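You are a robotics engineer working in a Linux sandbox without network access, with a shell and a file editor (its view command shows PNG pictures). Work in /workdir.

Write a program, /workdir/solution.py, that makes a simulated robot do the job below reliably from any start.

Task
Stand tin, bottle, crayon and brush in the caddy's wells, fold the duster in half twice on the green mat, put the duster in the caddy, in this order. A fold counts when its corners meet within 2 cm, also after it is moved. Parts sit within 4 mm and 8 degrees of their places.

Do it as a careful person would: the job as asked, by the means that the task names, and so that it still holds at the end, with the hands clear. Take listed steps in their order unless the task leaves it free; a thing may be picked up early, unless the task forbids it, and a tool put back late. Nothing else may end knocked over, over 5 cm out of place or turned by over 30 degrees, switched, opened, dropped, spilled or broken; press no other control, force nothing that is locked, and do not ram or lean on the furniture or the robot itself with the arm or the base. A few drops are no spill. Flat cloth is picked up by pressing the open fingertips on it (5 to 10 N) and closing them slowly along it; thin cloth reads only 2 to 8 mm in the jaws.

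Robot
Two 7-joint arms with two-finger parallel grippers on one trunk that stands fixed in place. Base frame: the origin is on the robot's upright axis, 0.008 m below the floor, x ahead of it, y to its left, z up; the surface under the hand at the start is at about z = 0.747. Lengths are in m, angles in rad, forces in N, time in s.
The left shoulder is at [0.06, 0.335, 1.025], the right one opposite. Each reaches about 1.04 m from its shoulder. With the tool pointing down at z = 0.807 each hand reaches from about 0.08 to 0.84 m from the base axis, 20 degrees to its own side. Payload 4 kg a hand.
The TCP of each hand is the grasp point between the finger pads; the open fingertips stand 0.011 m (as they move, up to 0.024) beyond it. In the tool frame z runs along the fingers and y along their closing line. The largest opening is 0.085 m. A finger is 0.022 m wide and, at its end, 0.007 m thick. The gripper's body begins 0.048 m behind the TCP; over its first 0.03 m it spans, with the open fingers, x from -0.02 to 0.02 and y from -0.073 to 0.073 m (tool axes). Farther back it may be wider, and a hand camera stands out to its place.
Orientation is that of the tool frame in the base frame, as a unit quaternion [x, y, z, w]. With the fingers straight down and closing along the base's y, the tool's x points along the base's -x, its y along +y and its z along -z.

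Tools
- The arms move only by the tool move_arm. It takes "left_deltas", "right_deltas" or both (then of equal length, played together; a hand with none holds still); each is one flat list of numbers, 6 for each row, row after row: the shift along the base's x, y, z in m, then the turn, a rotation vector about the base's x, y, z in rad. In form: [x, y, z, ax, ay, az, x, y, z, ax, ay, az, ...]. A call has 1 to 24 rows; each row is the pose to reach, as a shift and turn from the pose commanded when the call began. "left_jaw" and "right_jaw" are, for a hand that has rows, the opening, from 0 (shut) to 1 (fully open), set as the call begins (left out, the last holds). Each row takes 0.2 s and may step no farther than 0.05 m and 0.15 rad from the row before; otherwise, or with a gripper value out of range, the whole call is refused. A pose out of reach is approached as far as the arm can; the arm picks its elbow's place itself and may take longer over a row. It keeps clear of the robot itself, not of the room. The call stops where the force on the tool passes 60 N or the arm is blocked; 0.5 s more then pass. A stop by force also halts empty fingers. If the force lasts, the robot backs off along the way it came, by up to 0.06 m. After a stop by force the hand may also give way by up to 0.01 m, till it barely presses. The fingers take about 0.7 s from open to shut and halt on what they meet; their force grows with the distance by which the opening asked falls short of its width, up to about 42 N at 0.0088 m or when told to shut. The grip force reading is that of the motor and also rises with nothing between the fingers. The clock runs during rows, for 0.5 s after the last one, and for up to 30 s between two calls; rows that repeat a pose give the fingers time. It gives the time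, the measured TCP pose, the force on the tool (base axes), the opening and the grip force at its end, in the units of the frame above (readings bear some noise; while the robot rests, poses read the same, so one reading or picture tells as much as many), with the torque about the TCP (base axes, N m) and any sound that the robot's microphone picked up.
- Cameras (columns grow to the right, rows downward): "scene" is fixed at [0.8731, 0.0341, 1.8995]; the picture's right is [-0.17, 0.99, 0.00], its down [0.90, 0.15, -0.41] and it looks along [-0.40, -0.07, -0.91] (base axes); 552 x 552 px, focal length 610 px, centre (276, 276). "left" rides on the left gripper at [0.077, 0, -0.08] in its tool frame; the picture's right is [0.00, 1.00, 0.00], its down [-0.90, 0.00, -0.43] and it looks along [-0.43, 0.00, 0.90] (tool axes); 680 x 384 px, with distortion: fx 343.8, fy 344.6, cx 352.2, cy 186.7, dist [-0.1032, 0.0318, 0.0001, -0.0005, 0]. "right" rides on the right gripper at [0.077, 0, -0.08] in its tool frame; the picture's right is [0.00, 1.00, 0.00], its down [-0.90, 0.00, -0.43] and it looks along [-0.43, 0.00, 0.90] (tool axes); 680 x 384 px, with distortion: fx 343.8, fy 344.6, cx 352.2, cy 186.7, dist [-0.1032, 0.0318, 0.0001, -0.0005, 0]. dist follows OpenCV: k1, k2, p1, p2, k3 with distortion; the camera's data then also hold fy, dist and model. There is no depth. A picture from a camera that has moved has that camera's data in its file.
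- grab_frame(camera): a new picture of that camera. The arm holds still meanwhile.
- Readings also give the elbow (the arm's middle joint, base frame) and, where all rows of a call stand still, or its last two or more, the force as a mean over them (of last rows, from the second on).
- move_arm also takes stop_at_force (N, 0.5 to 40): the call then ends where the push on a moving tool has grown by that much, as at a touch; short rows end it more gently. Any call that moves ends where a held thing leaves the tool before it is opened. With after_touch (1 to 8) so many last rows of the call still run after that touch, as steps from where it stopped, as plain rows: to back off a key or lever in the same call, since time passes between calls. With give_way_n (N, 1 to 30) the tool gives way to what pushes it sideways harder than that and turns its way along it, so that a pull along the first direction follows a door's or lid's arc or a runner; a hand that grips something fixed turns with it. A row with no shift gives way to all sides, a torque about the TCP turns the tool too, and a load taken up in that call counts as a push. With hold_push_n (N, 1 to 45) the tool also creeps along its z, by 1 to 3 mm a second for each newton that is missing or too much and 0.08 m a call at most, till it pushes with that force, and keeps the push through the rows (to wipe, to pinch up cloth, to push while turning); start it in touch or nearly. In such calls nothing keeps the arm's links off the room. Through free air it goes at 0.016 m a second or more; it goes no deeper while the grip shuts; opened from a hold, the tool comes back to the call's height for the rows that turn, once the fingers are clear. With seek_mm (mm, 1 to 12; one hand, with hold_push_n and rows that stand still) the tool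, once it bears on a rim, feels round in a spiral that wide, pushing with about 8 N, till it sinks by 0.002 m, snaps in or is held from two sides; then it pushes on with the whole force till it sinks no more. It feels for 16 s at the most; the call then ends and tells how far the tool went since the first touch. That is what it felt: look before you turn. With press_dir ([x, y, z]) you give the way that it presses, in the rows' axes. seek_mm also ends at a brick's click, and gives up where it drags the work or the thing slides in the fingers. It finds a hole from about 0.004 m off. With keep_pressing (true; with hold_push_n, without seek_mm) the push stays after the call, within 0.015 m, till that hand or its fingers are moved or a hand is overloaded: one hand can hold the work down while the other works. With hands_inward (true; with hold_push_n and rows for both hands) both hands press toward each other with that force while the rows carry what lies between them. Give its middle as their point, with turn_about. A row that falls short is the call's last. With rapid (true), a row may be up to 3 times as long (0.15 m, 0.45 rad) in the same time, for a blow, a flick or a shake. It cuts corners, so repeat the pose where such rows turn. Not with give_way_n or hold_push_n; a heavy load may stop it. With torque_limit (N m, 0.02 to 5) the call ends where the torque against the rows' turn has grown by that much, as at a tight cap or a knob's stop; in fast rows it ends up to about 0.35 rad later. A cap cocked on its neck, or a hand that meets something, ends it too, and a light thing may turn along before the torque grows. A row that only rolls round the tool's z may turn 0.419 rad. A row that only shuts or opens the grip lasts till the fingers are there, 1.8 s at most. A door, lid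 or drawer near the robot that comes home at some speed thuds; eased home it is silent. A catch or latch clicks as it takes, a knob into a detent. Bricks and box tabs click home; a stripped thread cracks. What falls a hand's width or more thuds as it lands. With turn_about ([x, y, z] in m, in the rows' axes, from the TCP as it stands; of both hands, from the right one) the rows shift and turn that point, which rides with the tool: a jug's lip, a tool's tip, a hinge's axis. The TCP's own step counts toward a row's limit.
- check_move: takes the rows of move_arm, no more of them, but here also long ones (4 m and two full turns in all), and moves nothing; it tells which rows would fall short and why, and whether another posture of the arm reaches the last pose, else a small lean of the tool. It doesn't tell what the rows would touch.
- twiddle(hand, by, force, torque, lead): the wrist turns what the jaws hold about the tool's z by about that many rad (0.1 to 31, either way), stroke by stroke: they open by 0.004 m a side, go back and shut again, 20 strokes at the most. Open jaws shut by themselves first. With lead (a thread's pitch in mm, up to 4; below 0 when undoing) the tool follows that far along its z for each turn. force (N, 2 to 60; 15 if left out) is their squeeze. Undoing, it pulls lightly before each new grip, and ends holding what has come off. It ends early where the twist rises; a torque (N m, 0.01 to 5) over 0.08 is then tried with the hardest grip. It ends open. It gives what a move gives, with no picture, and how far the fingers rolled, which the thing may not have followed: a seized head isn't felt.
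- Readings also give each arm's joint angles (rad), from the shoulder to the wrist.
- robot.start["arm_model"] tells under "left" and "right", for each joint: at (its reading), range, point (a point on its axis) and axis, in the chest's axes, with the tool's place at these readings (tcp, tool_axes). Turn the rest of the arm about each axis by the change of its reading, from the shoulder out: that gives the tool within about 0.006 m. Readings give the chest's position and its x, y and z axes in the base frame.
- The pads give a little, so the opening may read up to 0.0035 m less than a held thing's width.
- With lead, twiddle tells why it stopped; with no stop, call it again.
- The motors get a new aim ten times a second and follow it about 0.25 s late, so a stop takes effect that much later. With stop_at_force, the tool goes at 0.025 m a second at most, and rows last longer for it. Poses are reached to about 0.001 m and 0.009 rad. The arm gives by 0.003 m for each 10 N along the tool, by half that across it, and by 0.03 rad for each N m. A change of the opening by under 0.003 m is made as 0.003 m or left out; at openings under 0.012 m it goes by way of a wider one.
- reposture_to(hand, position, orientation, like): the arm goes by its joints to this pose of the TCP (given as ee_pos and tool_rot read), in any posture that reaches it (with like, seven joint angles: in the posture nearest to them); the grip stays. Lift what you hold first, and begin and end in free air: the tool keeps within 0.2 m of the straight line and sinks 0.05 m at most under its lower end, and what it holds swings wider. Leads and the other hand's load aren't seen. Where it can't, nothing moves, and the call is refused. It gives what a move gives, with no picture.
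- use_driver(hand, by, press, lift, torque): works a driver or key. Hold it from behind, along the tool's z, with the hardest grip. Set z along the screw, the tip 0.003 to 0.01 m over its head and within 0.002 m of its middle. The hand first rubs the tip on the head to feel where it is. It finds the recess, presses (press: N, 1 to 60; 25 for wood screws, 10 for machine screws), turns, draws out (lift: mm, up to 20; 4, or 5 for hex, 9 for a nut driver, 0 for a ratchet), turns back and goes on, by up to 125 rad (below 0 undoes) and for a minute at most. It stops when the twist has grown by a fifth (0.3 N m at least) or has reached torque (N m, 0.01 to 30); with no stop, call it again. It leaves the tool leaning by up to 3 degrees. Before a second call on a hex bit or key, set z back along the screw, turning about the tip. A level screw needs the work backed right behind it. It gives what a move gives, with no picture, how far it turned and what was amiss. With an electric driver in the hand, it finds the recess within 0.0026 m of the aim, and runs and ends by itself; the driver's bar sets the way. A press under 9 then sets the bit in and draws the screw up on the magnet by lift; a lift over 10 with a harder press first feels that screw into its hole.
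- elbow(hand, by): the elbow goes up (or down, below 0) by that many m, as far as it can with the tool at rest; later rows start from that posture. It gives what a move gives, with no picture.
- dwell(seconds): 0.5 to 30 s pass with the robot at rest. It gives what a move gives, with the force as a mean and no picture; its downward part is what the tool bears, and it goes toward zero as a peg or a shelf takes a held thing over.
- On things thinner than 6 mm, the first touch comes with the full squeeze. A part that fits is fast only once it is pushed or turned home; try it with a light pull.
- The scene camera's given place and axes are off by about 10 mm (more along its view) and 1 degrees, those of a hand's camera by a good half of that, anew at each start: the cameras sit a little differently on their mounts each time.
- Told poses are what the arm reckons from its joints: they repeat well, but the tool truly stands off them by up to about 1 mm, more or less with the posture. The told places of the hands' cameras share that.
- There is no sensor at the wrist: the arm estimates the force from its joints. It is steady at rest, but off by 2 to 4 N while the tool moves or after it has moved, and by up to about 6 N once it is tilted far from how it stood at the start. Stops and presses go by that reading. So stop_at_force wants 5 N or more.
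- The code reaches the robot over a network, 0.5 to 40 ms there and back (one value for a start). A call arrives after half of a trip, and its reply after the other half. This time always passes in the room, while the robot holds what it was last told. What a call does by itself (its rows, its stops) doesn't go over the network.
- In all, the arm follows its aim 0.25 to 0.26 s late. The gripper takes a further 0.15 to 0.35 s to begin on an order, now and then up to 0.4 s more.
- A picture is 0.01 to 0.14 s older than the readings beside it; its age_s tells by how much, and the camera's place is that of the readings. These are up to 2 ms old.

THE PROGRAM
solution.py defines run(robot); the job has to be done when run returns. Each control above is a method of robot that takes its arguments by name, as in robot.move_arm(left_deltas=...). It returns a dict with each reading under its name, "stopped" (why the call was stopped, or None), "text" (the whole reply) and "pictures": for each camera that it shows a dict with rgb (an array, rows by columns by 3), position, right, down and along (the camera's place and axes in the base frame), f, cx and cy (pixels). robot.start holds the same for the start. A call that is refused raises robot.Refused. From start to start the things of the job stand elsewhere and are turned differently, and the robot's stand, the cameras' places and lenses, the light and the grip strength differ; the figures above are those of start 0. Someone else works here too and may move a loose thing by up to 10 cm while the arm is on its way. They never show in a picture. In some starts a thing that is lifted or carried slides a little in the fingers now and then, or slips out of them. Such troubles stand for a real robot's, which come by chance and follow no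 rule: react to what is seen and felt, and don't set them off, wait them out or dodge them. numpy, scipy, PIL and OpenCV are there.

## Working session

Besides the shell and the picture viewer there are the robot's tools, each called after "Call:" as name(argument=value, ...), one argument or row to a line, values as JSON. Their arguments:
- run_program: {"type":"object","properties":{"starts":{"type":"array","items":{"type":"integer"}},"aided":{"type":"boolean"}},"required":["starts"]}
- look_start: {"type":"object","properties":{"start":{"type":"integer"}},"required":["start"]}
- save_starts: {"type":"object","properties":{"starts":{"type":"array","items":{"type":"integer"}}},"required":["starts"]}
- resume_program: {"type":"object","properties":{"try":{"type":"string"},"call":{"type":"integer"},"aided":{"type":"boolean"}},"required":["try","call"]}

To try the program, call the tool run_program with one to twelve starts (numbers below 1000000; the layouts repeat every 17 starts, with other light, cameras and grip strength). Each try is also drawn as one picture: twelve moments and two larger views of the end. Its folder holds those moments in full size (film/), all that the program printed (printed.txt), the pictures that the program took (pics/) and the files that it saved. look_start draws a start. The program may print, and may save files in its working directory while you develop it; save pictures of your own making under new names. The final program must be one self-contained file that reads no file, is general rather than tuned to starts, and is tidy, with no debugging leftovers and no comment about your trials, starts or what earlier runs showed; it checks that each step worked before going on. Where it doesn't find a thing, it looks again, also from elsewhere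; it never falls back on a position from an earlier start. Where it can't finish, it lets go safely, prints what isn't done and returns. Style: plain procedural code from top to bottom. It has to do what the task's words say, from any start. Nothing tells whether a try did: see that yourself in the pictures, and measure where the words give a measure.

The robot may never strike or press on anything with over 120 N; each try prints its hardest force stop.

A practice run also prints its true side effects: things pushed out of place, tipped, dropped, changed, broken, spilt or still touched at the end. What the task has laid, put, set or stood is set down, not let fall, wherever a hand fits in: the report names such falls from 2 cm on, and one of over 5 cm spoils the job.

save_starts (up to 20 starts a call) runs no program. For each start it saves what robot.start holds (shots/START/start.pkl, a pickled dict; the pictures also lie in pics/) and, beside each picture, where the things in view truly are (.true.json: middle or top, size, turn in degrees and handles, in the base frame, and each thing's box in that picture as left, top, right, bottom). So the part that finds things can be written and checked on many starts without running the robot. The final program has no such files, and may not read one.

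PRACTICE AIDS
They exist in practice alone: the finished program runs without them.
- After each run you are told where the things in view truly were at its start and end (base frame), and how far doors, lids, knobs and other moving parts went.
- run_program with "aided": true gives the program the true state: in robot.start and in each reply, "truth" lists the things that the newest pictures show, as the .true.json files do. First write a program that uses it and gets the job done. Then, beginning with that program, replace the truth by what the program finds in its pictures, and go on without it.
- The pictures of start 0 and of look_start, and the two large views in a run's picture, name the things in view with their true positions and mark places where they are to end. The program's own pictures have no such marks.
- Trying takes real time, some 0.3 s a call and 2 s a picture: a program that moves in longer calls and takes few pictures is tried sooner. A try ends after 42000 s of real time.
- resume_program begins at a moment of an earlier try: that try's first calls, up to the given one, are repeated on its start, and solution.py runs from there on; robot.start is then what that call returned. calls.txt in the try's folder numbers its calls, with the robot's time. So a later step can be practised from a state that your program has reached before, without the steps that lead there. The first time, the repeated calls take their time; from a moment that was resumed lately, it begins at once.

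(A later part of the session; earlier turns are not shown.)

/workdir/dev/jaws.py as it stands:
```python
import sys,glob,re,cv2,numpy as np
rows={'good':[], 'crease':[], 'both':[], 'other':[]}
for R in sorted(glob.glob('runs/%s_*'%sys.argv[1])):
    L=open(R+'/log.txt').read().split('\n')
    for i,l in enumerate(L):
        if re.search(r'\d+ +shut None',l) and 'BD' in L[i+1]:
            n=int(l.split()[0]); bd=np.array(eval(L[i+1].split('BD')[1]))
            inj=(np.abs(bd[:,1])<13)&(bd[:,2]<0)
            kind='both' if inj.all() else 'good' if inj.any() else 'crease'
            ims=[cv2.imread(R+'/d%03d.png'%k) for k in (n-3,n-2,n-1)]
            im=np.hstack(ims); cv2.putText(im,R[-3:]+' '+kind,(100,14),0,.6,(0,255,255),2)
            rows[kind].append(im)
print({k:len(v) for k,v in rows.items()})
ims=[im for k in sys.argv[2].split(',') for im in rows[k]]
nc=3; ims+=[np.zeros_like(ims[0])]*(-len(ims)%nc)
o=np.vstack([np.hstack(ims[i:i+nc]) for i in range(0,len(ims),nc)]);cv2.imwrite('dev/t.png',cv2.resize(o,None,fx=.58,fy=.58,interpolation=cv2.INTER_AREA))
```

View /workdir/dev/t.png

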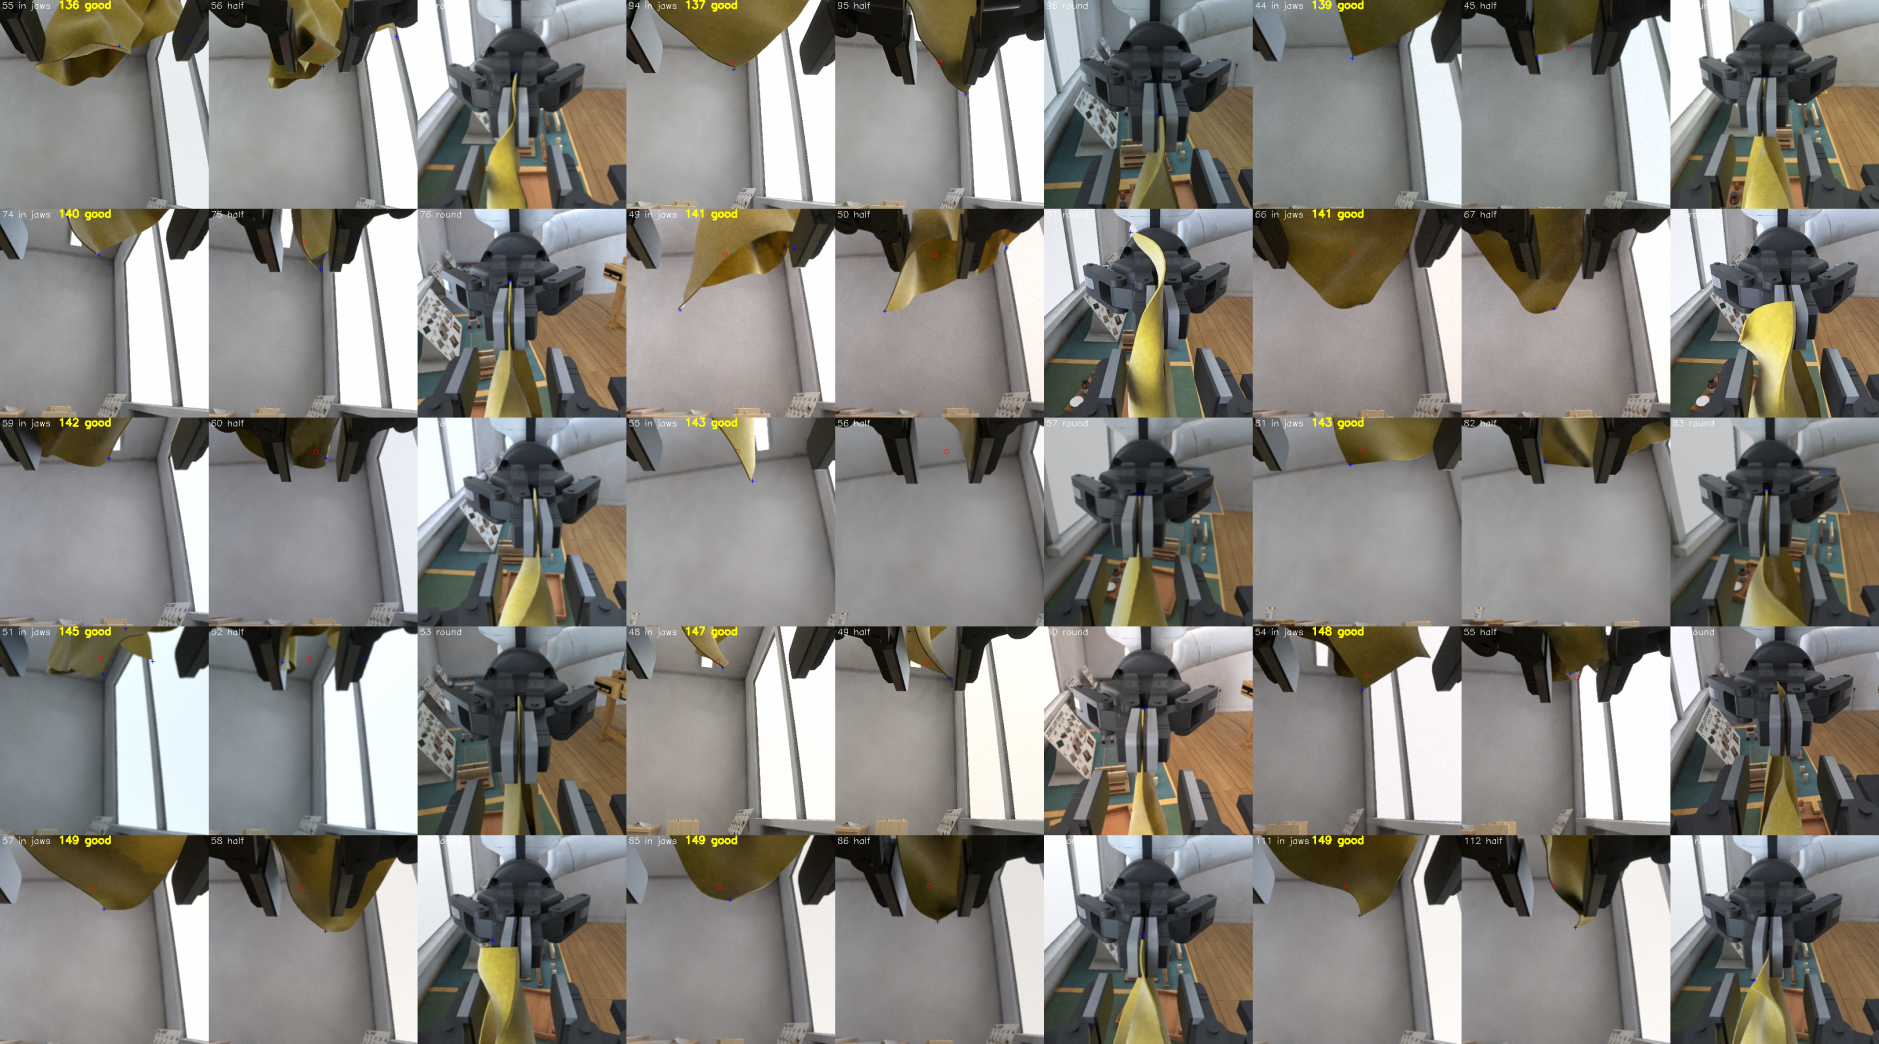

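```bash
cd /workdir && python3 dev/jaws.py 110 crease,both
```

```text
{'good': 15, 'crease': 14, 'both': 2, 'other': 0}
```

View /workdir/dev/t.png

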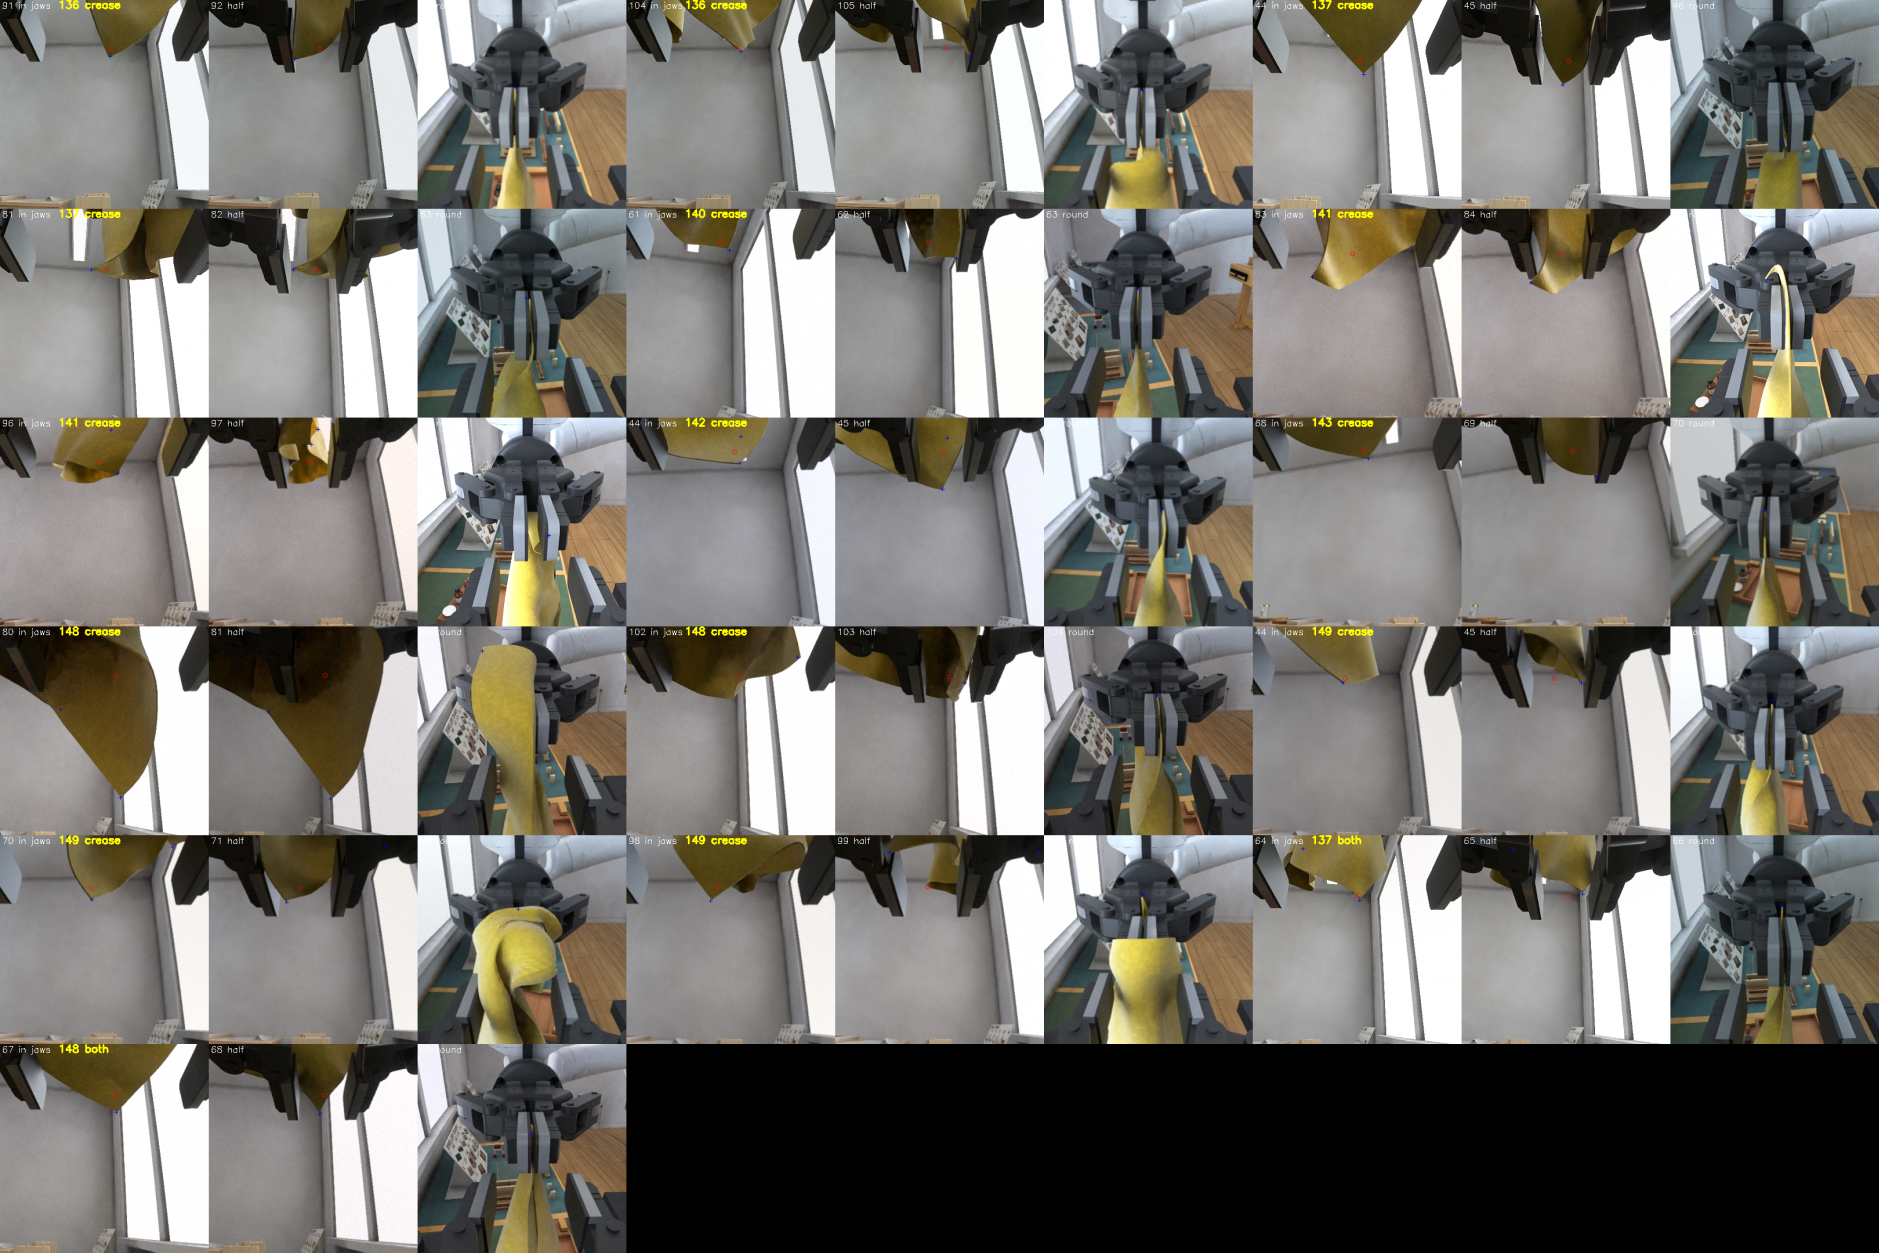

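```bash
cd /workdir && cut -c1-260 runs/110_start138/log.txt | tail -40; cat dev/d_stand.py
```

```text
 17    held err [ 0.1 -0.3 -0.1] tilt 0.6 1
 17    lowered 0.012
 18    seated? tin 0.9 0.74 1.0 [0.6 0.3 0.1] [0.725, -0.176, 0.766] 145.0 0
 19    spot [0.63] [ 0.617 -0.022  0.739]
 19 bottle 102.8 right True merit 7.98 lean 0.0 yaws 0.52 -0.67
 20    take 0.65 [-0.2  0.1  0. ] [ 0.  -0.2 -0.7]
 21    take 0.5 [-0.6 -0.2  0. ] [-0.6 -0.4 -0.7]
 22    in hand 0.92 8 [ 0.1 -0.2  0.4] [ 0.   0.2 -0. ]
 23    caddy 0.42 [  6.   -0.1 -26.9]
 23    in hand 0.18 8 [ 0.4 -0.8 25.6] [-0.1  0.6  0. ]
 23    held err [ 2.2 -2.4 12.7] tilt 0.3 26
 23   !short [ 0.742 -0.241  0.82 ] 117.9 right [0.7442, -0.2433, 0.8291] F [-0.9, -1.9, 11.0] w 0.0328 gf 15.6 q [0.0, 1.2, -0.4, 0.7, 0.4, 1.4, -0.9] 
 23   !short [ 0.742 -0.241  0.82 ] 119.0 right [0.7456, -0.2442, 0.827] F [2.1, -4.1, 17.4] w 0.0328 gf 16.4 q [0.0, 1.2, -0.4, 0.6, 0.4, 1.4, -0.9] 
 23    lowered 0.0231
 24    caddy 0.8 [ 0.   0.1 -0.9]
 24    in hand 0.33 8 [1.8 0.1 6.7] [-0.4 -4.  -0.1]
 24    held err [-0.4  1.  -4.7] tilt 0.3 31
 24    lowered 0.0194
 24   !stop 140.3 right [0.744, -0.2396, 0.8027] F [-0.3, 0.6, 0.2] w 0.0328 gf 16.0 q [0.0, 1.2, -0.4, 0.6, 0.4, 1.3, -0.9] ['the right tool went since the first touch: [0.0012, 0.0021, -0.0082]', 'stopped in row 6 (right hand): it sank and bears again, or is
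 24    seek 0.0112 140.3 right [0.744, -0.2396, 0.8027] F [-0.3, 0.6, 0.2] w 0.0328 gf 16.0 q [0.0, 1.2, -0.4, 0.6, 0.4, 1.3, -0.9] ['the right tool went since the first touch: [0.0012, 0.0021, -0.0082]', 'stopped in row 6 (right hand): it sank and bears again
 27    seated? bottle 0.34 0.01 0.0 [-0.  -0.3 -0. ] [0.75, -0.244, 0.783] 64.0 75
 28    seated? bottle 0.43 0.01 0.37 [0.1 1.6 0. ] [0.75, -0.244, 0.783] 64.0 75
 29    spot [0.   0.06 0.01 0.   0.01] [0.]
 32    spot [0.01 0.04 0.   0.01 0.01] [0.]
 33    spot [0. 0. 0. 0. 0.] [0.]
 34    spot [0.01 0.05 0.01 0.01 0.01] [0.]
 35    spot [0. 0. 0. 0. 0.] [0.]
 38    spot [0.   0.01 0.01 0.   0.  ] [0.]
 39    spot [0.   0.02 0.08 0.01 0.01] [0.]
 40    spot [0. 0. 0. 0. 0.] [0.]
 43    spot [0.01 0.03 0.06 0.01 0.01] [0.]
 44    spot [0. 0. 0. 0. 0.] [0.]
 45    spot [0.01 0.05 0.05 0.01 0.02] [0.]
 46    spot [0.   0.03 0.08 0.01 0.02] [0.]
 47    spot [0.   0.   0.   0.01 0.  ] [0.]
 47 Stopped: the bottle was not found
 47 Not done: stand the bottle in its well
 47 Not done: stand the crayon in its well
 47 Not done: stand the brush in its well
 47 Not done: fold the duster twice and put it in the caddy


# ---------------------------------------------------------------- getting to know the bench

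def look_from(hand, target, distance, aside=0.0, lean=0.0):
    """A picture of the target, with the camera turned `aside` from the arm's own direction."""
    travel(hand, *viewpoint(hand, target, distance, bearing(target - SHOULDER[hand]) + aside, lean), JAW)
    return look(hand)


def survey(hand, round_=0):
    """Pictures from high up that together show the mat; each round looks from other places."""
    park(other_hand(hand))
    places = placed(S["mat"], [[-0.14 + 0.07 * (round_ % 2), y, 0] for y in (0.15, -0.12)])
    return [look_from(hand, place, 0.46, S["mat"][2] - bearing(place - SHOULDER[hand]) + 0.4 * round_, 0.3) for place in places]


def locate_caddy(views):
    """Find the caddy in these pictures or in new ones, and then in one from right above it."""
    for round_ in range(3):
        rough = rough_caddy(views)
        for _ in range(2):
            if rough is not None:
                view = look_from("right", at_height(rough, CADDY_TOP), 0.38, 0.5 * round_, 0.3)
                frame = find_caddy(view)
                if frame is not None:
                    S["caddy"] = frame
                    return view
                rough = rough_caddy([view])
        views = survey("right", round_)
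    raise RuntimeError("the caddy was not found")


def feel_table():
    """The mat's height from a light touch on the tray's floor, or None."""
    park("left")
    spot = placed(S["caddy"], TRAY + (TRAY_FLOOR + tip_reach(0) + 0.012) * UP)
    spot -= 0.05 * heading(bearing(spot - SHOULDER["right"]))
    travel("right", spot, reaching("right", spot + 0.1 * UP, tool_axes(0.0)), 0.0)
    touched = not shift("right", -0.024 * UP, speed=0.012, stop_at_force=6)
    height = tool_pose("right")[0][2] - tip_reach(0) + 0.0005 - TRAY_FLOOR
    return height if touched and abs(height - S["table"]) < 0.008 else None


def learn_bench():
    """Find mat, caddy and things, and work out how the cameras sit on the hands."""
    move(jaws={hand: JAW for hand in HANDS}, wait=2,
         **{hand: [(np.array([0.56, -0.23 * SENSE[hand], 1.16]), tool_axes(0, 0.45))] for hand in HANDS})
    overview = [look(hand) for hand in HANDS]
    S["mat"] = find_mat(overview)
    if S["mat"] is None:
        S["mat"] = find_mat(overview + [look("scene")])
    if S["mat"] is None:
        raise RuntimeError("the green mat was not found")
    for round_ in range(3):
        park("left")
        views = [locate_caddy(overview)]
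        views += [look_from("right", placed(S["caddy"], [0, y, CADDY_TOP]), 0.25, aside + 0.2 * round_)
                  for y, aside in ((0.09, -1.6), (-0.03, -0.2), (0.09, 1.1), (0.05, 2.3))]
        park("right")
        views += [look_from("left", at_height(S["caddy"], CADDY_TOP), 0.33, aside + 0.2 * round_) for aside in (1.3, 0, -1.6)]
        frame = calibrate(views, S["caddy"])
        if frame is not None:
            break
        S["mount"] = {camera: np.zeros(6) for camera in S["mount"]}
        S["table"] = TABLE_GUESS
    else:
        raise RuntimeError("the cameras could not be checked against the caddy")
    S["caddy"] = frame
    print('cal0', S["caddy"].round(4), round(S["table"], 4))  # DBG
    frame = calibrate(views, frame, feel_table())
    S["caddy"] = S["caddy"] if frame is None else frame
    S["mat"] = find_mat(overview)
    print('cal', S["caddy"].round(4), round(S["table"], 4), S["mat"].round(3), tr('caddy'))  # DBG
    views = overview + survey("right")
    for name, thing in THINGS.items():
        S["poses"][name] = next(iter(likely_places(views[1:], thing, False)), None)
    note_duster(views)


def note_duster(views):
    """Remember where the duster lies, so that the fingers keep off it."""
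    grid = level_grid(S["mat"], 0.55, 0.004, 0.008)
    on_mat = (np.abs(local(S["mat"], grid)[..., :2]) < MAT_HALF).all(-1)
    patch = largest_patch(ndimage.binary_opening((colour_map(views, "yellow", grid)[0] > 0.7) & on_mat, np.ones((2, 2))))
    heights = np.minimum(ndimage.distance_transform_edt(patch) * 0.006, 0.05)
    S["heap"] = (grid + heights[..., None] * UP)[::2, ::2][patch[::2, ::2]]


# ---------------------------------------------------------------- standing the things in their wells

def well_place(name, height):
    return placed(S["caddy"], [THINGS[name]["well"], WELL_ROW, height])


def obstacles(name):
    """Points on the other things, the caddy and the duster."""
    points = [body(THINGS[other], pose) for other, pose in S["poses"].items() if other != name and pose is not None]
    caddy = [outline(*CADDY_HALF, 0, z, 0.008)[0] for z in (0.01, CADDY_TOP - 0.002)]
    caddy += [[[x, y, CADDY_TOP - 0.002] for x in np.linspace(-0.11, 0.11, 23) for y in (0.078, 0.1, 0.125)]]
    return np.vstack(points + [placed(S["caddy"], np.vstack(caddy)), S["heap"]])


def clearance(place, axes, width, points):
    """How far the gripper and its camera stay from these points."""
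    tip, inner = tip_reach(width), width / 2
    own = (points - place) @ axes
    own[:, 1] = np.abs(own[:, 1])
    boxes = np.array([[[-0.011, inner - 0.008, tip - 0.016], [0.011, inner + 0.010, tip]],
                      [[-0.012, inner - 0.008, tip - 0.036], [0.012, inner + 0.018, tip - 0.016]],
                      [[-0.02, 0.0, -0.08], [0.02, max(inner + 0.034, 0.062), tip - 0.05]],
                      [[-0.02, inner, tip - 0.05], [0.02, inner + 0.034, tip - 0.036]],
                      [[-0.047, 0.0, -0.3], [0.047, 0.064, -0.07]],
                      [[0.04, 0.0, -0.18], [0.11, 0.04, -0.068]]])[:, :, None]
    return np.linalg.norm(np.maximum(np.maximum(boxes[:, 0] - own, own - boxes[:, 1]), 0), axis=-1).min()


def grips(thing, pose, lean):
    """The tool poses with this lean that hold the thing by two opposite sides, as (place, axes, width)."""
    top, radius = thing["profile"][-1][0], max(row[1] for row in thing["profile"])
    upright = abs(pose[1][2, 2]) > 0.7
    if any(thing["core"]):
        yaws = bearing(pose[1][:, 0]) + np.pi / 2 * np.array([0, 1, 2, 3] if upright else [1, 3])
    else:
        yaws = np.arange(24) * np.pi / 12 if upright else bearing(pose[1][:, 2]) + np.array([0, np.pi])
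    for yaw in yaws:
        axes = tool_axes(yaw, lean)
        width = 2 * (radius + np.abs(axes[:, 1] @ pose[1])[:2] @ thing["core"])
        dip = 0.011 * abs(np.sin(lean))
        if top > 0.04:
            spot, beyond = pose[0] + 0.039 * pose[1][:, 2], 0.010
        else:
            spot, beyond = pose[0] + (0.0205 + dip * upright) * pose[1][:, 2], 0.0045
        lowest = body(thing, pose)[:, 2].min() + 0.0015
        spot[2] += max(0, lowest - (spot[2] - beyond * np.cos(lean) - dip))
        yield spot + (beyond - tip_reach(width)) * axes[:, 2], axes, width


def merit(hand, place, axes, width, points):
    """How good a tool pose is for taking or leaving a thing; below 0 it can't be used."""
    if not (in_reach(hand, place, axes) and in_reach(hand, place + 0.09 * UP, axes)):
        return -1.0
    room = min(clearance(place - back * axes[:, 2], axes, width, points) for back in (0, 0.02, 0.05))
    twist = abs(arm_angles(hand, place, axes)[3])
    return 1 + min(room, 0.012) / 0.004 - 0.03 * twist ** 2 - 0.6 * (twist > 2.4)


def plan_carry(hand, name, pose, goal, tips=(0.0,), yaws=np.arange(24) * np.pi / 12):
    """The best way to take the thing and leave its lowest middle at the goal, tipped by one of `tips`.

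    Gives (merit, tool pose that takes it, width, tool pose that leaves it), or None."""
    thing, points, best = THINGS[name], obstacles(name), None
    for tip in tips:
        for lean in ((0, 0.15, 0.3, 0.45, 0.6) if tip == 0 else (-0.4, -0.55)):
            for place, axes, width in grips(thing, pose, lean):
                taking = merit(hand, place, axes, width + 0.02, points) - abs(lean)
                tipped = turn(tip * axes[:, 1])
                if taking < 0 or best and taking + 4 < best[0] or tip and (tipped @ pose[1])[2, 2] < pose[1][2, 2] + 0.9:
                    continue
                for yaw in yaws:
                    spin = turn([0, 0, yaw - bearing((tipped @ pose[1])[:, 0])]) @ tipped
                    hanging = (body(thing, pose) - place) @ spin.T
                    end = goal - np.r_[(spin @ (middle_of(thing, pose) - place))[:2], hanging[:, 2].min()]
                    leaving = merit(hand, end, spin @ axes, width + 0.012, points[points[:, 2] > goal[2] + 0.014])
                    if leaving > 0 and (best is None or taking + leaving > best[0]):
                        best = (taking + leaving, (place, axes), width, (end, spin @ axes))
    return best


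def free_places(name, near):
    """Places on the mat in both hands' reach with room round them, the nearest first."""
    places = level_grid([0.48, 0.0], 0.2, 0.04, 0).reshape(-1, 3)
    places = places[(np.abs(local(S["mat"], places)[:, :2]) < MAT_HALF - 0.06).all(1) & (ground(places) == 0)]
    room = np.linalg.norm((places[:, None] - obstacles(name))[..., :2], axis=-1).min(1)
    return places[np.argsort(0.1 * np.linalg.norm(places - near, axis=1) - np.minimum(room, 0.10))]


def plan_step(name, pose):
    """The next carry that brings the thing nearer to standing in its well, as (hand, plan, whether it ends in the well)."""
    thing = THINGS[name]
    if pose[1][2, 2] > 0.7:
        yaws = S["caddy"][2] + np.pi / 2 + (np.array([0, np.pi]) if any(thing["core"]) else np.arange(24) * np.pi / 12)
        for hand in HANDS[::-1]:
            plan = plan_carry(hand, name, pose, well_place(name, WELL_FLOOR), yaws=yaws)
            if plan:
                return hand, plan, True
    goals = free_places(name, pose[0])[:2]
    for tip in (np.pi / 2, 0.0):
        yaws = np.arange(24) * np.pi / 12 if tip else np.arange(-2, 3) * 0.25 - np.pi / 2
        plans = [(hand, plan_carry(hand, name, pose, goal, (tip,), yaws), False) for hand in HANDS for goal in goals]
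        if any(each[1] for each in plans):
            return max((each for each in plans if each[1]), key=lambda each: each[1][0])
    raise RuntimeError(f"the {name} is out of reach")


def look_at_thing(name, near, aside=-1.1):
    hand = "right" if np.linalg.norm((near - SHOULDER["right"])[:2]) < 0.85 else "left"
    park(other_hand(hand))
    return look_from(hand, at_height(near, 0.03), 0.22, aside)


def locate_thing(name):
    """The thing's pose from a close look; where it is not as last seen, search the whole mat for it."""
    thing, last = THINGS[name], S["poses"][name]
    if last is not None:
        view = look_at_thing(name, middle_of(thing, last))
        pose = spot_thing(view, thing, middle_of(thing, last))
        if pose:
            return pose
    for round_ in range(3):
        views = survey(HANDS[round_ != 1], round_)
        note_duster(views)
        for fallen in (False, True):
            for guess in likely_places(views, thing, fallen):
                near = middle_of(thing, guess)
                view = look_at_thing(name, near, (-1.1, 1.1, 0.0)[round_])
                pose = spot_thing(view, thing, near)
                if pose:
                    return pose
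    raise RuntimeError(f"the {name} was not found")


def take_thing(hand, name, grip, width):
    """Close the fingers on the thing, unless it is no longer where it was seen."""
    thing, (place, axes) = THINGS[name], grip
    clear = body(thing, S["poses"][name])[:, 2].max() + 0.04 - place[2]
    if not travel(hand, place - clear / -axes[2, 2] * axes[:, 2], axes, width + 0.02):
        return False
    for final in (False, True):
        rating, pose = rate_thing(look(hand), thing, S["poses"][name])
        off = pose[0] - S["poses"][name][0]
        print('   take', round(rating, 2), (off * 1000).round(1), (1000 * (middle_of(thing, pose) - tr(name, 'centre'))).round(1))  # DBG
        if rating < 0.15 or np.linalg.norm(off) > 0.005:
            return False
        S["poses"][name], place = pose, place + off
        if not final and not go(hand, place, axes, speed=0.025, stop_at_force=10, wait=1):
            return False
    set_jaw(hand, width - 0.007)
    return abs(opening(hand) - width) < 0.004


def in_hand(hand, held):
    """The pose of a thing that lies at `held` in the tool's frame."""
    place, axes = tool_pose(hand)
    return place + axes @ held[0], axes @ held[1]


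def in_tool(hand, pose):
    place, axes = tool_pose(hand)
    return (pose[0] - place) @ axes, axes.T @ pose[1]


def seen_in_hand(view, hand, thing, held):
    """Where the thing shows in the fingers, which let it slide down and turn a little between them; None if it doesn't."""
    (foot, axes), across = in_hand(hand, held), tool_pose(hand)[1][:, 1]
    level = unit(np.cross(UP, across))
    frame = np.column_stack([level, across, np.cross(level, across)])
    fits = []
    for slide in (0.0, -0.004, 0.004, 0.008, 0.012, 0.016, 0.02, 0.024):
        pose, share = fit_thing(view, thing, (foot + slide * frame[:, 2], axes),
                                np.array([0.0005, 0.0003, 0.002, 0.004, 0.02, 0.015]), frame, (6, 3, 2.5))
        fits.append((share - 2 * abs(slide) - 0.5 * np.linalg.norm(pose[1][:, 2] - axes[:, 2]), pose))
        if share > 0.92:
            break
    share, pose = max(fits, key=lambda fit: fit[0])
    print('   in hand', round(share, 2), len(fits), (1000 * (in_tool(hand, pose)[0] - held[0])).round(1), np.degrees(Rotation.from_matrix(in_tool(hand, pose)[1] @ held[1].T).as_rotvec()).round(1))  # DBG
    return in_tool(hand, pose) if share > 0.5 else None


def lower_thing(hand, held, height):
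    """Lower the held thing till it bears, and give the height of its foot then."""
    shift(hand, (S["table"] + height - 0.004 - in_hand(hand, held)[0][2]) * UP, speed=0.012, stop_at_force=6)
    return in_hand(hand, held)[0][2] - S["table"]


def insert_thing(hand, name, held, width, first_sight):
    """Line the held thing up with its well and lower it in. Tells whether it went down to the well's floor."""
    thing = THINGS[name]
    for attempt in range(4):
        view = look(hand)
        frame, share = fit_caddy(view, S["caddy"], 8)
        print('   caddy', round(share, 2), (1000 * (frame - S["caddy"])).round(1))  # DBG
        sight = seen_in_hand(view, hand, thing, held)
        if share < 0.4 or abs(opening(hand) - width) > 0.004:
            return False
        S["caddy"] = frame
        if sight and (first_sight is None or np.linalg.norm(body(thing, sight) - body(thing, first_sight), axis=1).max() > 0.0012):
            held = first_sight = sight
        foot, axes = in_hand(hand, held)
        print('   held err', (1000 * (middle_of(thing, (foot, axes)) - tr(name, 'centre'))).round(1), 'tilt', np.degrees(np.arccos(min(1, axes[2, 2]))).round(1), tr(name, 'tilt'))  # DBG
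        spin = turn(np.cross(axes[:, 2], UP))
        if any(thing["core"]):
            spin = turn([0, 0, wrap(frame[2] + np.pi / 2 - bearing((spin @ axes)[:, 0]), np.pi)]) @ spin
        axes = spin @ tool_pose(hand)[1]
        settle(hand, well_place(name, CADDY_TOP + 0.003) - axes @ held[0], axes)
        height = lower_thing(hand, held, WELL_FLOOR)
        print('   lowered', round(height, 4))  # DBG
        if height > CADDY_TOP + 0.002:
            foot, axes = in_hand(hand, held)
            held, height = in_tool(hand, (at_height(foot, CADDY_TOP), axes)), CADDY_TOP
        elif height > WELL_FLOOR + 0.005 and attempt > 0:
            shift(hand, 0.0, wait=5, hold_push_n=6, seek_mm=3 + attempt, press_dir=[0, 0, -1])
            height = in_hand(hand, held)[0][2] - S["table"]
            say('   seek %.4f' % height, hand)  # DBG
        if height < WELL_FLOOR + 0.005:
            return True
        shift(hand, (CADDY_TOP + 0.006 - height) * UP, speed=0.05, wait=1)
    return False


def passing_height(thing, held, width, mark, points):
    """The least height of the TCP at which the hand and the held thing pass over these points at a waymark."""
    place, axes = pose_at(mark)
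    camera = [[0.11, y, -0.068] for y in (-0.04, 0.04)]
    hull = np.vstack([body(thing, held), camera] + finger_parts(width)) @ axes.T
    gaps = np.linalg.norm((points - place)[:, :2], axis=1)[:, None] - np.linalg.norm(hull[:, :2], axis=1)
    return 0.013 + (points[:, 2:] - hull[:, 2])[gaps < 0.018].max(initial=S["table"] - hull[:, 2].min())


def carry_thing(hand, name, held, end, above):
    """Carry the held thing to `above` over the tool pose `end`, by a low way that bends round what is tall."""
    points = obstacles(name)
    first, last = waymarks(hand, [end])
    parts = np.linspace(0, 1, 3 + int(max(np.linalg.norm((last - first)[:3]) / 0.016, np.linalg.norm((last - first)[3:]) / 0.1)))
    side = np.r_[heading(bearing(last - first) + np.pi / 2), np.zeros(4)]
    ways = [first + np.outer(parts, last - first) + np.outer(np.sin(np.pi * parts), bow * side) for bow in (0, -0.05, 0.05, -0.1, 0.1)]
    costs = []
    for way in ways:
        needed = np.array([passing_height(THINGS[name], held, opening(hand), mark, points) for mark in way])
        needed[[0, -1]] = np.maximum(needed[[0, -1]], [first[2] + 0.01, last[2] + above])
        way[:, 2] = (needed - 0.6 * np.linalg.norm(way[:, None, :2] - way[:, :2], axis=-1)).max(1)
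        length = np.linalg.norm(np.diff(way[:, :3], axis=0), axis=1).sum()
        usable = (np.abs(local(S["mat"], way[:, :3])[:, :2]) < MAT_HALF - 0.04).all() and all(in_reach(hand, *pose_at(mark)) for mark in way)
        costs.append(length * (way[:, 2].mean() - min(first[2], last[2])) + (not usable) * (1 + (way is not ways[0])))
    way = ways[np.argmin(costs)]
    return move(speed=0.12, wait=1, **{hand: [pose_at(mark) for mark in way]})


def let_go(hand, width):
    """Open the fingers a little and draw them back."""
    set_jaw(hand, width + 0.012, wait=3)
    shift(hand, -0.055 * tool_pose(hand)[1][:, 2] + 0.01 * UP, speed=0.1)


def check_caddy(target, aside=-0.6):
    """A close picture of this place on the caddy (in its own frame), which is looked for anew if it has moved."""
    park("left")
    for _ in range(3):
        view = look_from("right", placed(S["caddy"], target), 0.26, aside)
        frame, share = fit_caddy(view, S["caddy"], 14)
        if share > 0.55:
            S["caddy"] = frame
            return view
        locate_caddy([view])
    raise RuntimeError("the caddy was lost from sight")


def is_seated(view, name):
    """Whether the picture shows the thing standing on the floor of its well."""
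    thing = dict(THINGS[name], sunk=CADDY_TOP - WELL_FLOOR)
    home = (well_place(name, WELL_FLOOR), turn([0, 0, S["caddy"][2] + np.pi / 2]))
    pose, share = fit_thing(view, thing, home, np.array([0.001, 0.001, 0.0003, 0.01, 0.01, 0.02]), reaches=(4, 2.5, 2.5))
    score = likeness(view, thing, pose[0][None], pose[1])[0][0]
    top = pose[0] + (shape(thing)[0][-1][0] * [0.6, 0.6, 1]) @ pose[1].T
    coloured = sample(colours(view)[thing["profile"][-1][2]], project(view, top)).mean()
    print('   seated?', name, round(share, 2), round(score, 2), round(coloured, 2), (1000 * (pose[0] - home[0])).round(1), tr(name))  # DBG
    seated = share > 0.6 and score > 0.07 and coloured > 0.4 and np.linalg.norm(pose[0] - home[0]) < 0.0045 and pose[1][2, 2] > np.cos(0.14)
    if seated:
        S["poses"][name] = pose
    return seated


def stands_in_well(name):
    return any(is_seated(check_caddy([THINGS[name]["well"] / 2, WELL_ROW - 0.02, CADDY_TOP], aside), name) for aside in (-0.6, 0.8))


def stand_thing(name):
    """Stand one thing in its well; one that has fallen is first stood up on the mat."""
    thing = THINGS[name]
    for _ in range(10):
        pose = S["poses"][name] = locate_thing(name)
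        hand, (_, grip, width, end), to_well = plan_step(name, pose)
        print(name, S["now"]["time"], hand, to_well, 'merit', round(_, 2), 'lean', np.linalg.norm(split_turn(grip[1])[1]).round(2), 'yaws', round(split_turn(grip[1])[0], 2), round(split_turn(end[1])[0], 2))  # DBG
        park(other_hand(hand))
        if not take_thing(hand, name, grip, width):
            let_go(hand, width + 0.008)
            continue
        grip, held = tool_pose(hand), in_tool(hand, S["poses"][name])
        squared = turn(np.cross(held[1][:, 2], unit(held[1][:, 2] * [1, 0, 1]))) @ held[1]
        held = (middle_of(thing, held) * [1, 0, 1] - middle_of(thing, (0, squared)), squared)
        sight = seen_in_hand(look(hand), hand, thing, held)
        arrived = carry_thing(hand, name, held, end, CADDY_TOP - WELL_FLOOR + 0.015)
        done = arrived and to_well and insert_thing(hand, name, held, width, sight)
        if not done and opening(hand) > width - 0.005:
            if to_well or not arrived:
                spare = free_places(name, grip[0])[0] - np.r_[middle_of(thing, pose)[:2], body(thing, pose)[:, 2].min()]
                end = (grip[0] + spare, grip[1])
                carry_thing(hand, name, held, end, 0.015)
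            go(hand, end[0] + 0.02 * UP, end[1], speed=0.08)
            shift(hand, -0.026 * UP, speed=0.012, stop_at_force=6)
        S["poses"][name] = in_hand(hand, held)
        let_go(hand, width)
        if to_well and stands_in_well(name):
            return
    raise RuntimeError(f"the {name} would not go into its well")
```

```bash
cd /workdir && cat dev/c_things.py; cat dev/off2.py; grep -E "^2[2-7] " runs/110_start138/moves.txt | cut -c1-170; ls runs/110_start138 runs/110_start138/pics | head -40
```

```text
# ---------------------------------------------------------------- finding the four things

def facing(thing, eye, points):
    """Which of these points on the thing it doesn't itself hide from the eye (all in its own axes)."""
    heights, radii, _ = zip(*thing["profile"])
    path = points[:, None] + unit(eye - points)[:, None] * np.arange(0.0015, 0.06, 0.002)[:, None]
    out = np.linalg.norm(np.maximum(np.abs(path[..., :2]) - thing["core"], 0), axis=-1)
    inside = (out < np.interp(path[..., 2], heights, radii) - 0.0002) & (path[..., 2] > 0.0002) & (path[..., 2] < heights[-1] - 0.0002)
    return ~inside.any(1) & (points[:, 2] >= thing.get("sunk", 0.0))


def shape(thing):
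    """The thing's rings, one for each profile row, and points spread over its coloured bands."""
    if "rings" not in thing:
        rows = thing["profile"]
        thing["rings"] = [outline(*thing["core"], radius, height, 0.003) for height, radius, _ in rows]
        thing["paint"] = {}
        for (z0, r0, colour), (z1, r1, _) in zip(rows, rows[1:]):
            for part in (0.3, 0.7):
                thing["paint"].setdefault(colour, []).extend(outline(*thing["core"], r0 + part * (r1 - r0), z0 + part * (z1 - z0), 0.006)[0])
        for part in (0.35, 0.75):
            for end in (0, -1):
                thing["paint"].setdefault(rows[end][2], []).extend(thing["rings"][end][0][::2] * [part, part, 1])
        thing["paint"] = {colour: np.array(points) for colour, points in thing["paint"].items()}
    return thing["rings"], thing["paint"]


def body(thing, pose):
    """Points all over the thing in this pose (foot, axes)."""
    return pose[0] + np.vstack([ring[::3] for ring, _ in shape(thing)[0]]) @ pose[1].T


def middle_of(thing, pose):
    return pose[0] + pose[1][:, 2] * thing["profile"][-1][0] / 2


def thing_edges(thing, eye, up):
    """Points and tangents of the edges that show from the eye, all in the thing's own axes; low bare metal mirrors the mat."""
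    rows, rings = thing["profile"], shape(thing)[0]
    points, tangents = [], []
    for i, (ring, along) in enumerate(rings):
        outside = np.cross(along, UP)
        sides = [-UP if j < 0 else UP if j == len(rows) - 1 else
                 outside * (rows[j + 1][0] - rows[j][0]) - UP * (rows[j + 1][1] - rows[j][1]) for j in (i - 1, i)]
        below, above = [((eye - ring) * side).sum(1) > 0 for side in sides]
        shows = (below | above) if i in (0, len(rows) - 1) or rows[i][2] != rows[i - 1][2] else (below != above)
        points += list(ring[shows])
        tangents += list(along[shows])
    for (z0, r0, _), (z1, r1, _) in zip(rows, rows[1:]):
        cosine = (r0 + (r1 - r0) / (z1 - z0) * (eye[2] - z0)) / np.hypot(*eye[:2])
        if abs(cosine) < 0.9 and not any(thing["core"]):
            for angle in bearing(eye) + np.arccos(cosine) * np.array([-1, 1]):
                low, high = r0 * heading(angle) + z0 * UP, r1 * heading(angle) + z1 * UP
                for part in np.arange(0.0015, z1 - z0, 0.003) / (z1 - z0):
                    points.append(low + part * (high - low))
                    tangents.append(unit(high - low))
    points, tangents = np.array(points), np.array(tangents)
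    keep = facing(thing, eye, points)
    if rows[-1][2] == "metal":
        keep &= (points[:, 2] >= rows[1][0]) & (points[:, 2] <= rows[2][0]) | (points @ up > up[2] * rows[-1][0] / 2 + 0.008)
    return points[keep], tangents[keep]


def contrast_image(view):
    if "lab" not in view:
        view["lab"] = cv2.cvtColor(view["rgb"].astype(np.float32) / 255, cv2.COLOR_RGB2Lab)
    return view["lab"]


def likeness(view, thing, feet, axes):
    """How much the picture looks like the thing with its foot at each of these nearby places, and how much of it is in view."""
    middle = feet.mean(0)
    eye = (camera_pose(view)[0] - middle) @ axes
    centre = axes[:, 2] * thing["profile"][-1][0] / 2
    shifts = (project(view, feet + centre) - project(view, middle + centre))[:, None]
    points, tangents = thing_edges(thing, eye, axes[2])
    pixels, normals = picture_normals(view, middle + points[::2] @ axes.T, tangents[::2] @ axes.T)
    across = normals * max(2.0, 0.002 * view["f"] / np.linalg.norm(eye))
    seen = sample(unhidden(view), pixels + shifts)
    steps = np.linalg.norm(sample(contrast_image(view), pixels + shifts + across) - sample(contrast_image(view), pixels + shifts - across), axis=-1)
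    score = ((np.minimum(steps / 22, 1) * seen).sum(1) / np.maximum(seen.sum(1), 5)) ** 2
    rim = project(view, middle + points @ axes.T)
    for colour, points in shape(thing)[1].items():
        pixels = project(view, middle + points @ axes.T)
        mirrors_mat = (colour == "metal") & (points @ axes[2] < (points @ axes[2]).max() - 0.0015)
        pixels = pixels[facing(thing, eye, points) & ~mirrors_mat & (np.linalg.norm(pixels[:, None] - rim, axis=-1).min(1) > 1.6)]
        if len(pixels) > 2:
            pixels = pixels + shifts
            hits = sample(colours(view)[colour] * unhidden(view), pixels).sum(1)
            score = score * (0.1 + 0.9 * (hits + 1) / (sample(unhidden(view), pixels).sum(1) + 2)) ** 0.6
    return score, seen.mean(1)


def fit_thing(view, thing, pose, loose, frame=np.eye(3), reaches=(7, 4, 2.5, 2.5)):
    """Fit a pose (foot, axes) to the thing's edges; `loose` is how far it may shift along and turn about the frame's axes.

    Gives the pose and the share of the edges in view that were found."""
    centre = middle_of(thing, pose)

    def moved(values):
        spin = turn(frame @ (values * loose)[3:])
        return centre + frame @ (values * loose)[:3] + spin @ (pose[0] - centre), spin @ pose[1]

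    def misfit(values):
        foot, axes = moved(values)
        return np.r_[((project(view, foot + points[good] @ axes.T) - found[good]) * normals[good]).sum(1), np.tile(values, 4) * 0.3]

    values = np.zeros(6)
    for reach in reaches:
        foot, axes = moved(values)
        points, tangents = thing_edges(thing, (camera_pose(view)[0] - foot) @ axes, axes[2])
        pixels, normals = picture_normals(view, foot + points @ axes.T, tangents @ axes.T)
        found, size = find_edges(contrast_image(view), pixels, normals, reach)
        seen = sample(unhidden(view), pixels) > 0.99
        good = seen & (size > 4)
        if good.sum() < 10:
            return pose, 0.0
        values = least_squares(misfit, values, loss="cauchy", f_scale=reach / 4, max_nfev=15).x
    return moved(values), (np.abs(misfit(values)[:good.sum()]) < 1.5).sum() / max(seen.sum(), len(points) / 3)


def attitudes(thing, fallen):
    """The ways in which the thing can stand, or else rest after a fall, with the height of its foot's middle."""
    upright = [turn([0, 0, yaw]) for yaw in (np.arange(10) * np.pi / 10 if any(thing["core"]) else [0])]
    lying = [turn([0, 0, yaw]) @ turn([np.pi / 2, 0, 0]) for yaw in np.arange(20) * np.pi / 10]
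    choices = lying + [axes @ turn([np.pi, 0, 0]) for axes in upright if thing["profile"][-1][0] < 0.04] if fallen else upright
    return [(axes, -body(thing, (np.zeros(3), axes))[:, 2].min()) for axes in choices]


def ground(points):
    """The height over the mat of what a thing would rest on at these places."""
    inner = local(S["caddy"], points)
    on_caddy = (np.abs(inner[..., :2]) < CADDY_HALF).all(-1)
    return np.where((np.abs((inner - TRAY)[..., :2]) < TRAY_HALF).all(-1), TRAY_FLOOR, on_caddy * CADDY_TOP)


def search_thing(views, thing, centres, fallen=False):
    """The likeliest poses of the thing within 4 cm of these places, best first, as (score, pose)."""
    found = []
    for centre in centres:
        showing = [view for view in views if sample(unhidden(view), project(view, level_grid(centre, 0.041, 0.04, 0.02))).max() > 0]
        for axes, height in attitudes(thing, fallen) if showing else []:
            middles = level_grid(centre, 0.041, 0.0035, height).reshape(-1, 3)
            feet = middles + ground(middles)[:, None] * UP - middle_of(thing, (0, axes)) * [1, 1, 0]
            scores, seen = np.array([likeness(view, thing, feet, axes) for view in showing]).transpose(1, 0, 2)
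            score = (scores * seen ** 3).sum(0) / np.maximum((seen ** 3).sum(0), 0.7)
            score *= (np.abs(local(S["mat"], feet)[:, :2]) < MAT_HALF + 0.005).all(1)
            found.append((score.max(), (feet[score.argmax()], axes)))
    return sorted(found, key=lambda each: -each[0])


def mat_places():
    """Places that cover the part of the mat which the arms reach."""
    return placed(S["mat"], [[x, y, 0] for x in np.arange(-0.30, 0.2, 0.08) for y in np.arange(-0.4, 0.41, 0.08)])


def rate_thing(view, thing, pose):
    """The pose fitted where the thing rests, and how well it then agrees with the picture (0 to 1)."""
    fits = []
    for tilt, weight in ((0.0, 1.0), (0.04, 0.75)):
        fitted, share = fit_thing(view, thing, pose, np.array([0.01, 0.01, 0, tilt, tilt, 0.3]))
        fits.append((weight * share ** 3 * likeness(view, thing, fitted[0][None], fitted[1])[0][0] ** 0.5, fitted))
        if not 0.06 < fits[0][0] < 0.5:
            break
    return max(fits, key=lambda fit: fit[0] * (fit[1][1][:, 2] @ pose[1][:, 2] > np.cos(0.15)))


def spot_thing(view, thing, near):
    """The pose of the thing where it stands or lies near this place in a close picture, or None."""
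    fits = [(0.2, None)]
    for fallen in (False, True):
        if max(fit[0] for fit in fits) < 0.6:
            fits += [rate_thing(view, thing, pose) for _, pose in search_thing([view], thing, [near], fallen)[:4]]
    print('   spot', np.round([f[0] for f in fits[1:]], 2), (max(fits, key=lambda fit: fit[0])[1] or [np.zeros(1)])[0].round(3))  # DBG
    return max(fits, key=lambda fit: fit[0])[1]


def likely_places(views, thing, fallen):
    """Where on the mat the thing seems to be in these pictures, likeliest first."""
    rated = [max((rate_thing(view, thing, pose) for view in views), key=lambda fit: fit[0]) + (score,)
             for score, pose in search_thing(views, thing, mat_places(), fallen)[:10] if score > 0.05]
    poses = []
    for _, pose, _ in sorted(rated, key=lambda each: -each[0] * each[2] ** 0.5):
        if all(np.linalg.norm(middle_of(thing, pose) - middle_of(thing, other)) > 0.03 for other in poses):
            poses.append(pose)
    return poses[:3]
import pickle,cv2,numpy as np,glob,re,sys
np.set_printoptions(suppress=True,linewidth=200,precision=4)
src=''.join(open(f).read() for f in sorted(glob.glob('/workdir/dev/[a-h]_*.py')))
exec('\n'.join(l for l in src.split('\n') if not l.endswith('# DBG')))
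def load(R):
    return pickle.load(open(glob.glob('/workdir/runs/%s*/pics.pkl'%R)[0],'rb'))
def use(p): S.update(p['S']); return p
22 116.3 right [0.7356, -0.2377, 0.8359] [0.0, 1.1, -0.4, 0.7, 0.4, 1.4, -0.9] [-0.1, 0.2, 0.1] 0.0328
23 117.9 right [0.7442, -0.2433, 0.8291] [0.0, 1.2, -0.4, 0.7, 0.4, 1.4, -0.9] [-0.9, -1.9, 11.0] 0.0328
23 119.0 right [0.7456, -0.2442, 0.827] [0.0, 1.2, -0.4, 0.6, 0.4, 1.4, -0.9] [2.1, -4.1, 17.4] 0.0328
23 120.1 right [0.7409, -0.2403, 0.8208] [0.0, 1.2, -0.4, 0.7, 0.4, 1.4, -0.9] [1.3, -5.7, 16.9] 0.0328
23 121.6 right [0.7417, -0.2411, 0.8146] [0.0, 1.2, -0.4, 0.7, 0.4, 1.4, -0.9] [-1.0, -0.2, -0.1] 0.0328
23 122.5 right [0.7419, -0.2403, 0.8235] [0.0, 1.2, -0.4, 0.6, 0.4, 1.4, -0.9] [0.2, -0.1, -0.7] 0.0328
24 123.8 right [0.7419, -0.2414, 0.8206] [0.0, 1.2, -0.4, 0.7, 0.4, 1.4, -0.9] [1.4, 0.2, 0.0] 0.0328
24 125.0 right [0.743, -0.241, 0.8204] [0.0, 1.2, -0.4, 0.6, 0.4, 1.4, -0.9] [-0.3, -0.7, -0.3] 0.0328
24 126.0 right [0.7416, -0.2409, 0.8208] [0.0, 1.2, -0.4, 0.7, 0.4, 1.4, -0.9] [-0.4, -0.5, 0.7] 0.0328
24 128.1 right [0.7429, -0.2418, 0.8109] [0.0, 1.2, -0.4, 0.7, 0.4, 1.3, -0.9] [2.1, 0.8, 2.7] 0.0328
24 140.3 right [0.744, -0.2396, 0.8027] [0.0, 1.2, -0.4, 0.6, 0.4, 1.3, -0.9] [-0.3, 0.6, 0.2] 0.0328
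24 142.0 right [0.744, -0.2407, 0.8034] [0.0, 1.2, -0.4, 0.6, 0.4, 1.3, -0.9] [-0.3, 1.5, 1.7] 0.0473
24 143.3 right [0.7445, -0.2408, 0.8683] [0.0, 1.1, -0.4, 0.5, 0.3, 1.5, -0.9] [0.8, -0.4, -0.9] 0.0473
24 144.0 right [0.7446, -0.2408, 0.8742] [0.0, 1.1, -0.4, 0.5, 0.3, 1.5, -0.9] [-0.4, -1.5, -2.8] 0.0473
24 145.1 right [0.7311, -0.2571, 0.931] [0.0, 1.1, -0.4, 0.5, 0.4, 1.6, -0.7] [0.2, -0.1, -0.4] 0.0851
25 147.6 right [0.5858, -0.2717, 1.0459] [-0.4, 0.4, -0.7, 1.5, 0.3, 1.1, -0.3] [-1.5, 0.8, 1.8] 0.0851
26 150.3 right [0.7222, -0.2442, 0.9304] [0.0, 1.0, -0.4, 0.6, 0.3, 1.6, -0.7] [0.2, 1.1, 0.1] 0.0851
27 153.3 right [0.7185, -0.2347, 0.9307] [-0.0, 1.0, -0.6, 0.6, 0.5, 1.6, 0.6] [-0.6, 1.8, 1.2] 0.0851
runs/110_start138:
calls.txt
film
film.png
log.txt
moves.txt
pics
pics.pkl
printed.txt
solution.py

runs/110_start138/pics:
000_left.json
000_left.png
000_right.json
000_right.png
000_scene.json
000_scene.png
004_left.json
004_left.png
005_right.json
005_right.png
009_right.json
009_right.png
011_right.json
011_right.png
014_right.json
014_right.png
016_right.json
016_right.png
019_right.json
019_right.png
023_left.json
023_left.png
025_left.json
025_left.png
028_left.json
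028_left.png
038_right.json
038_right.png
```

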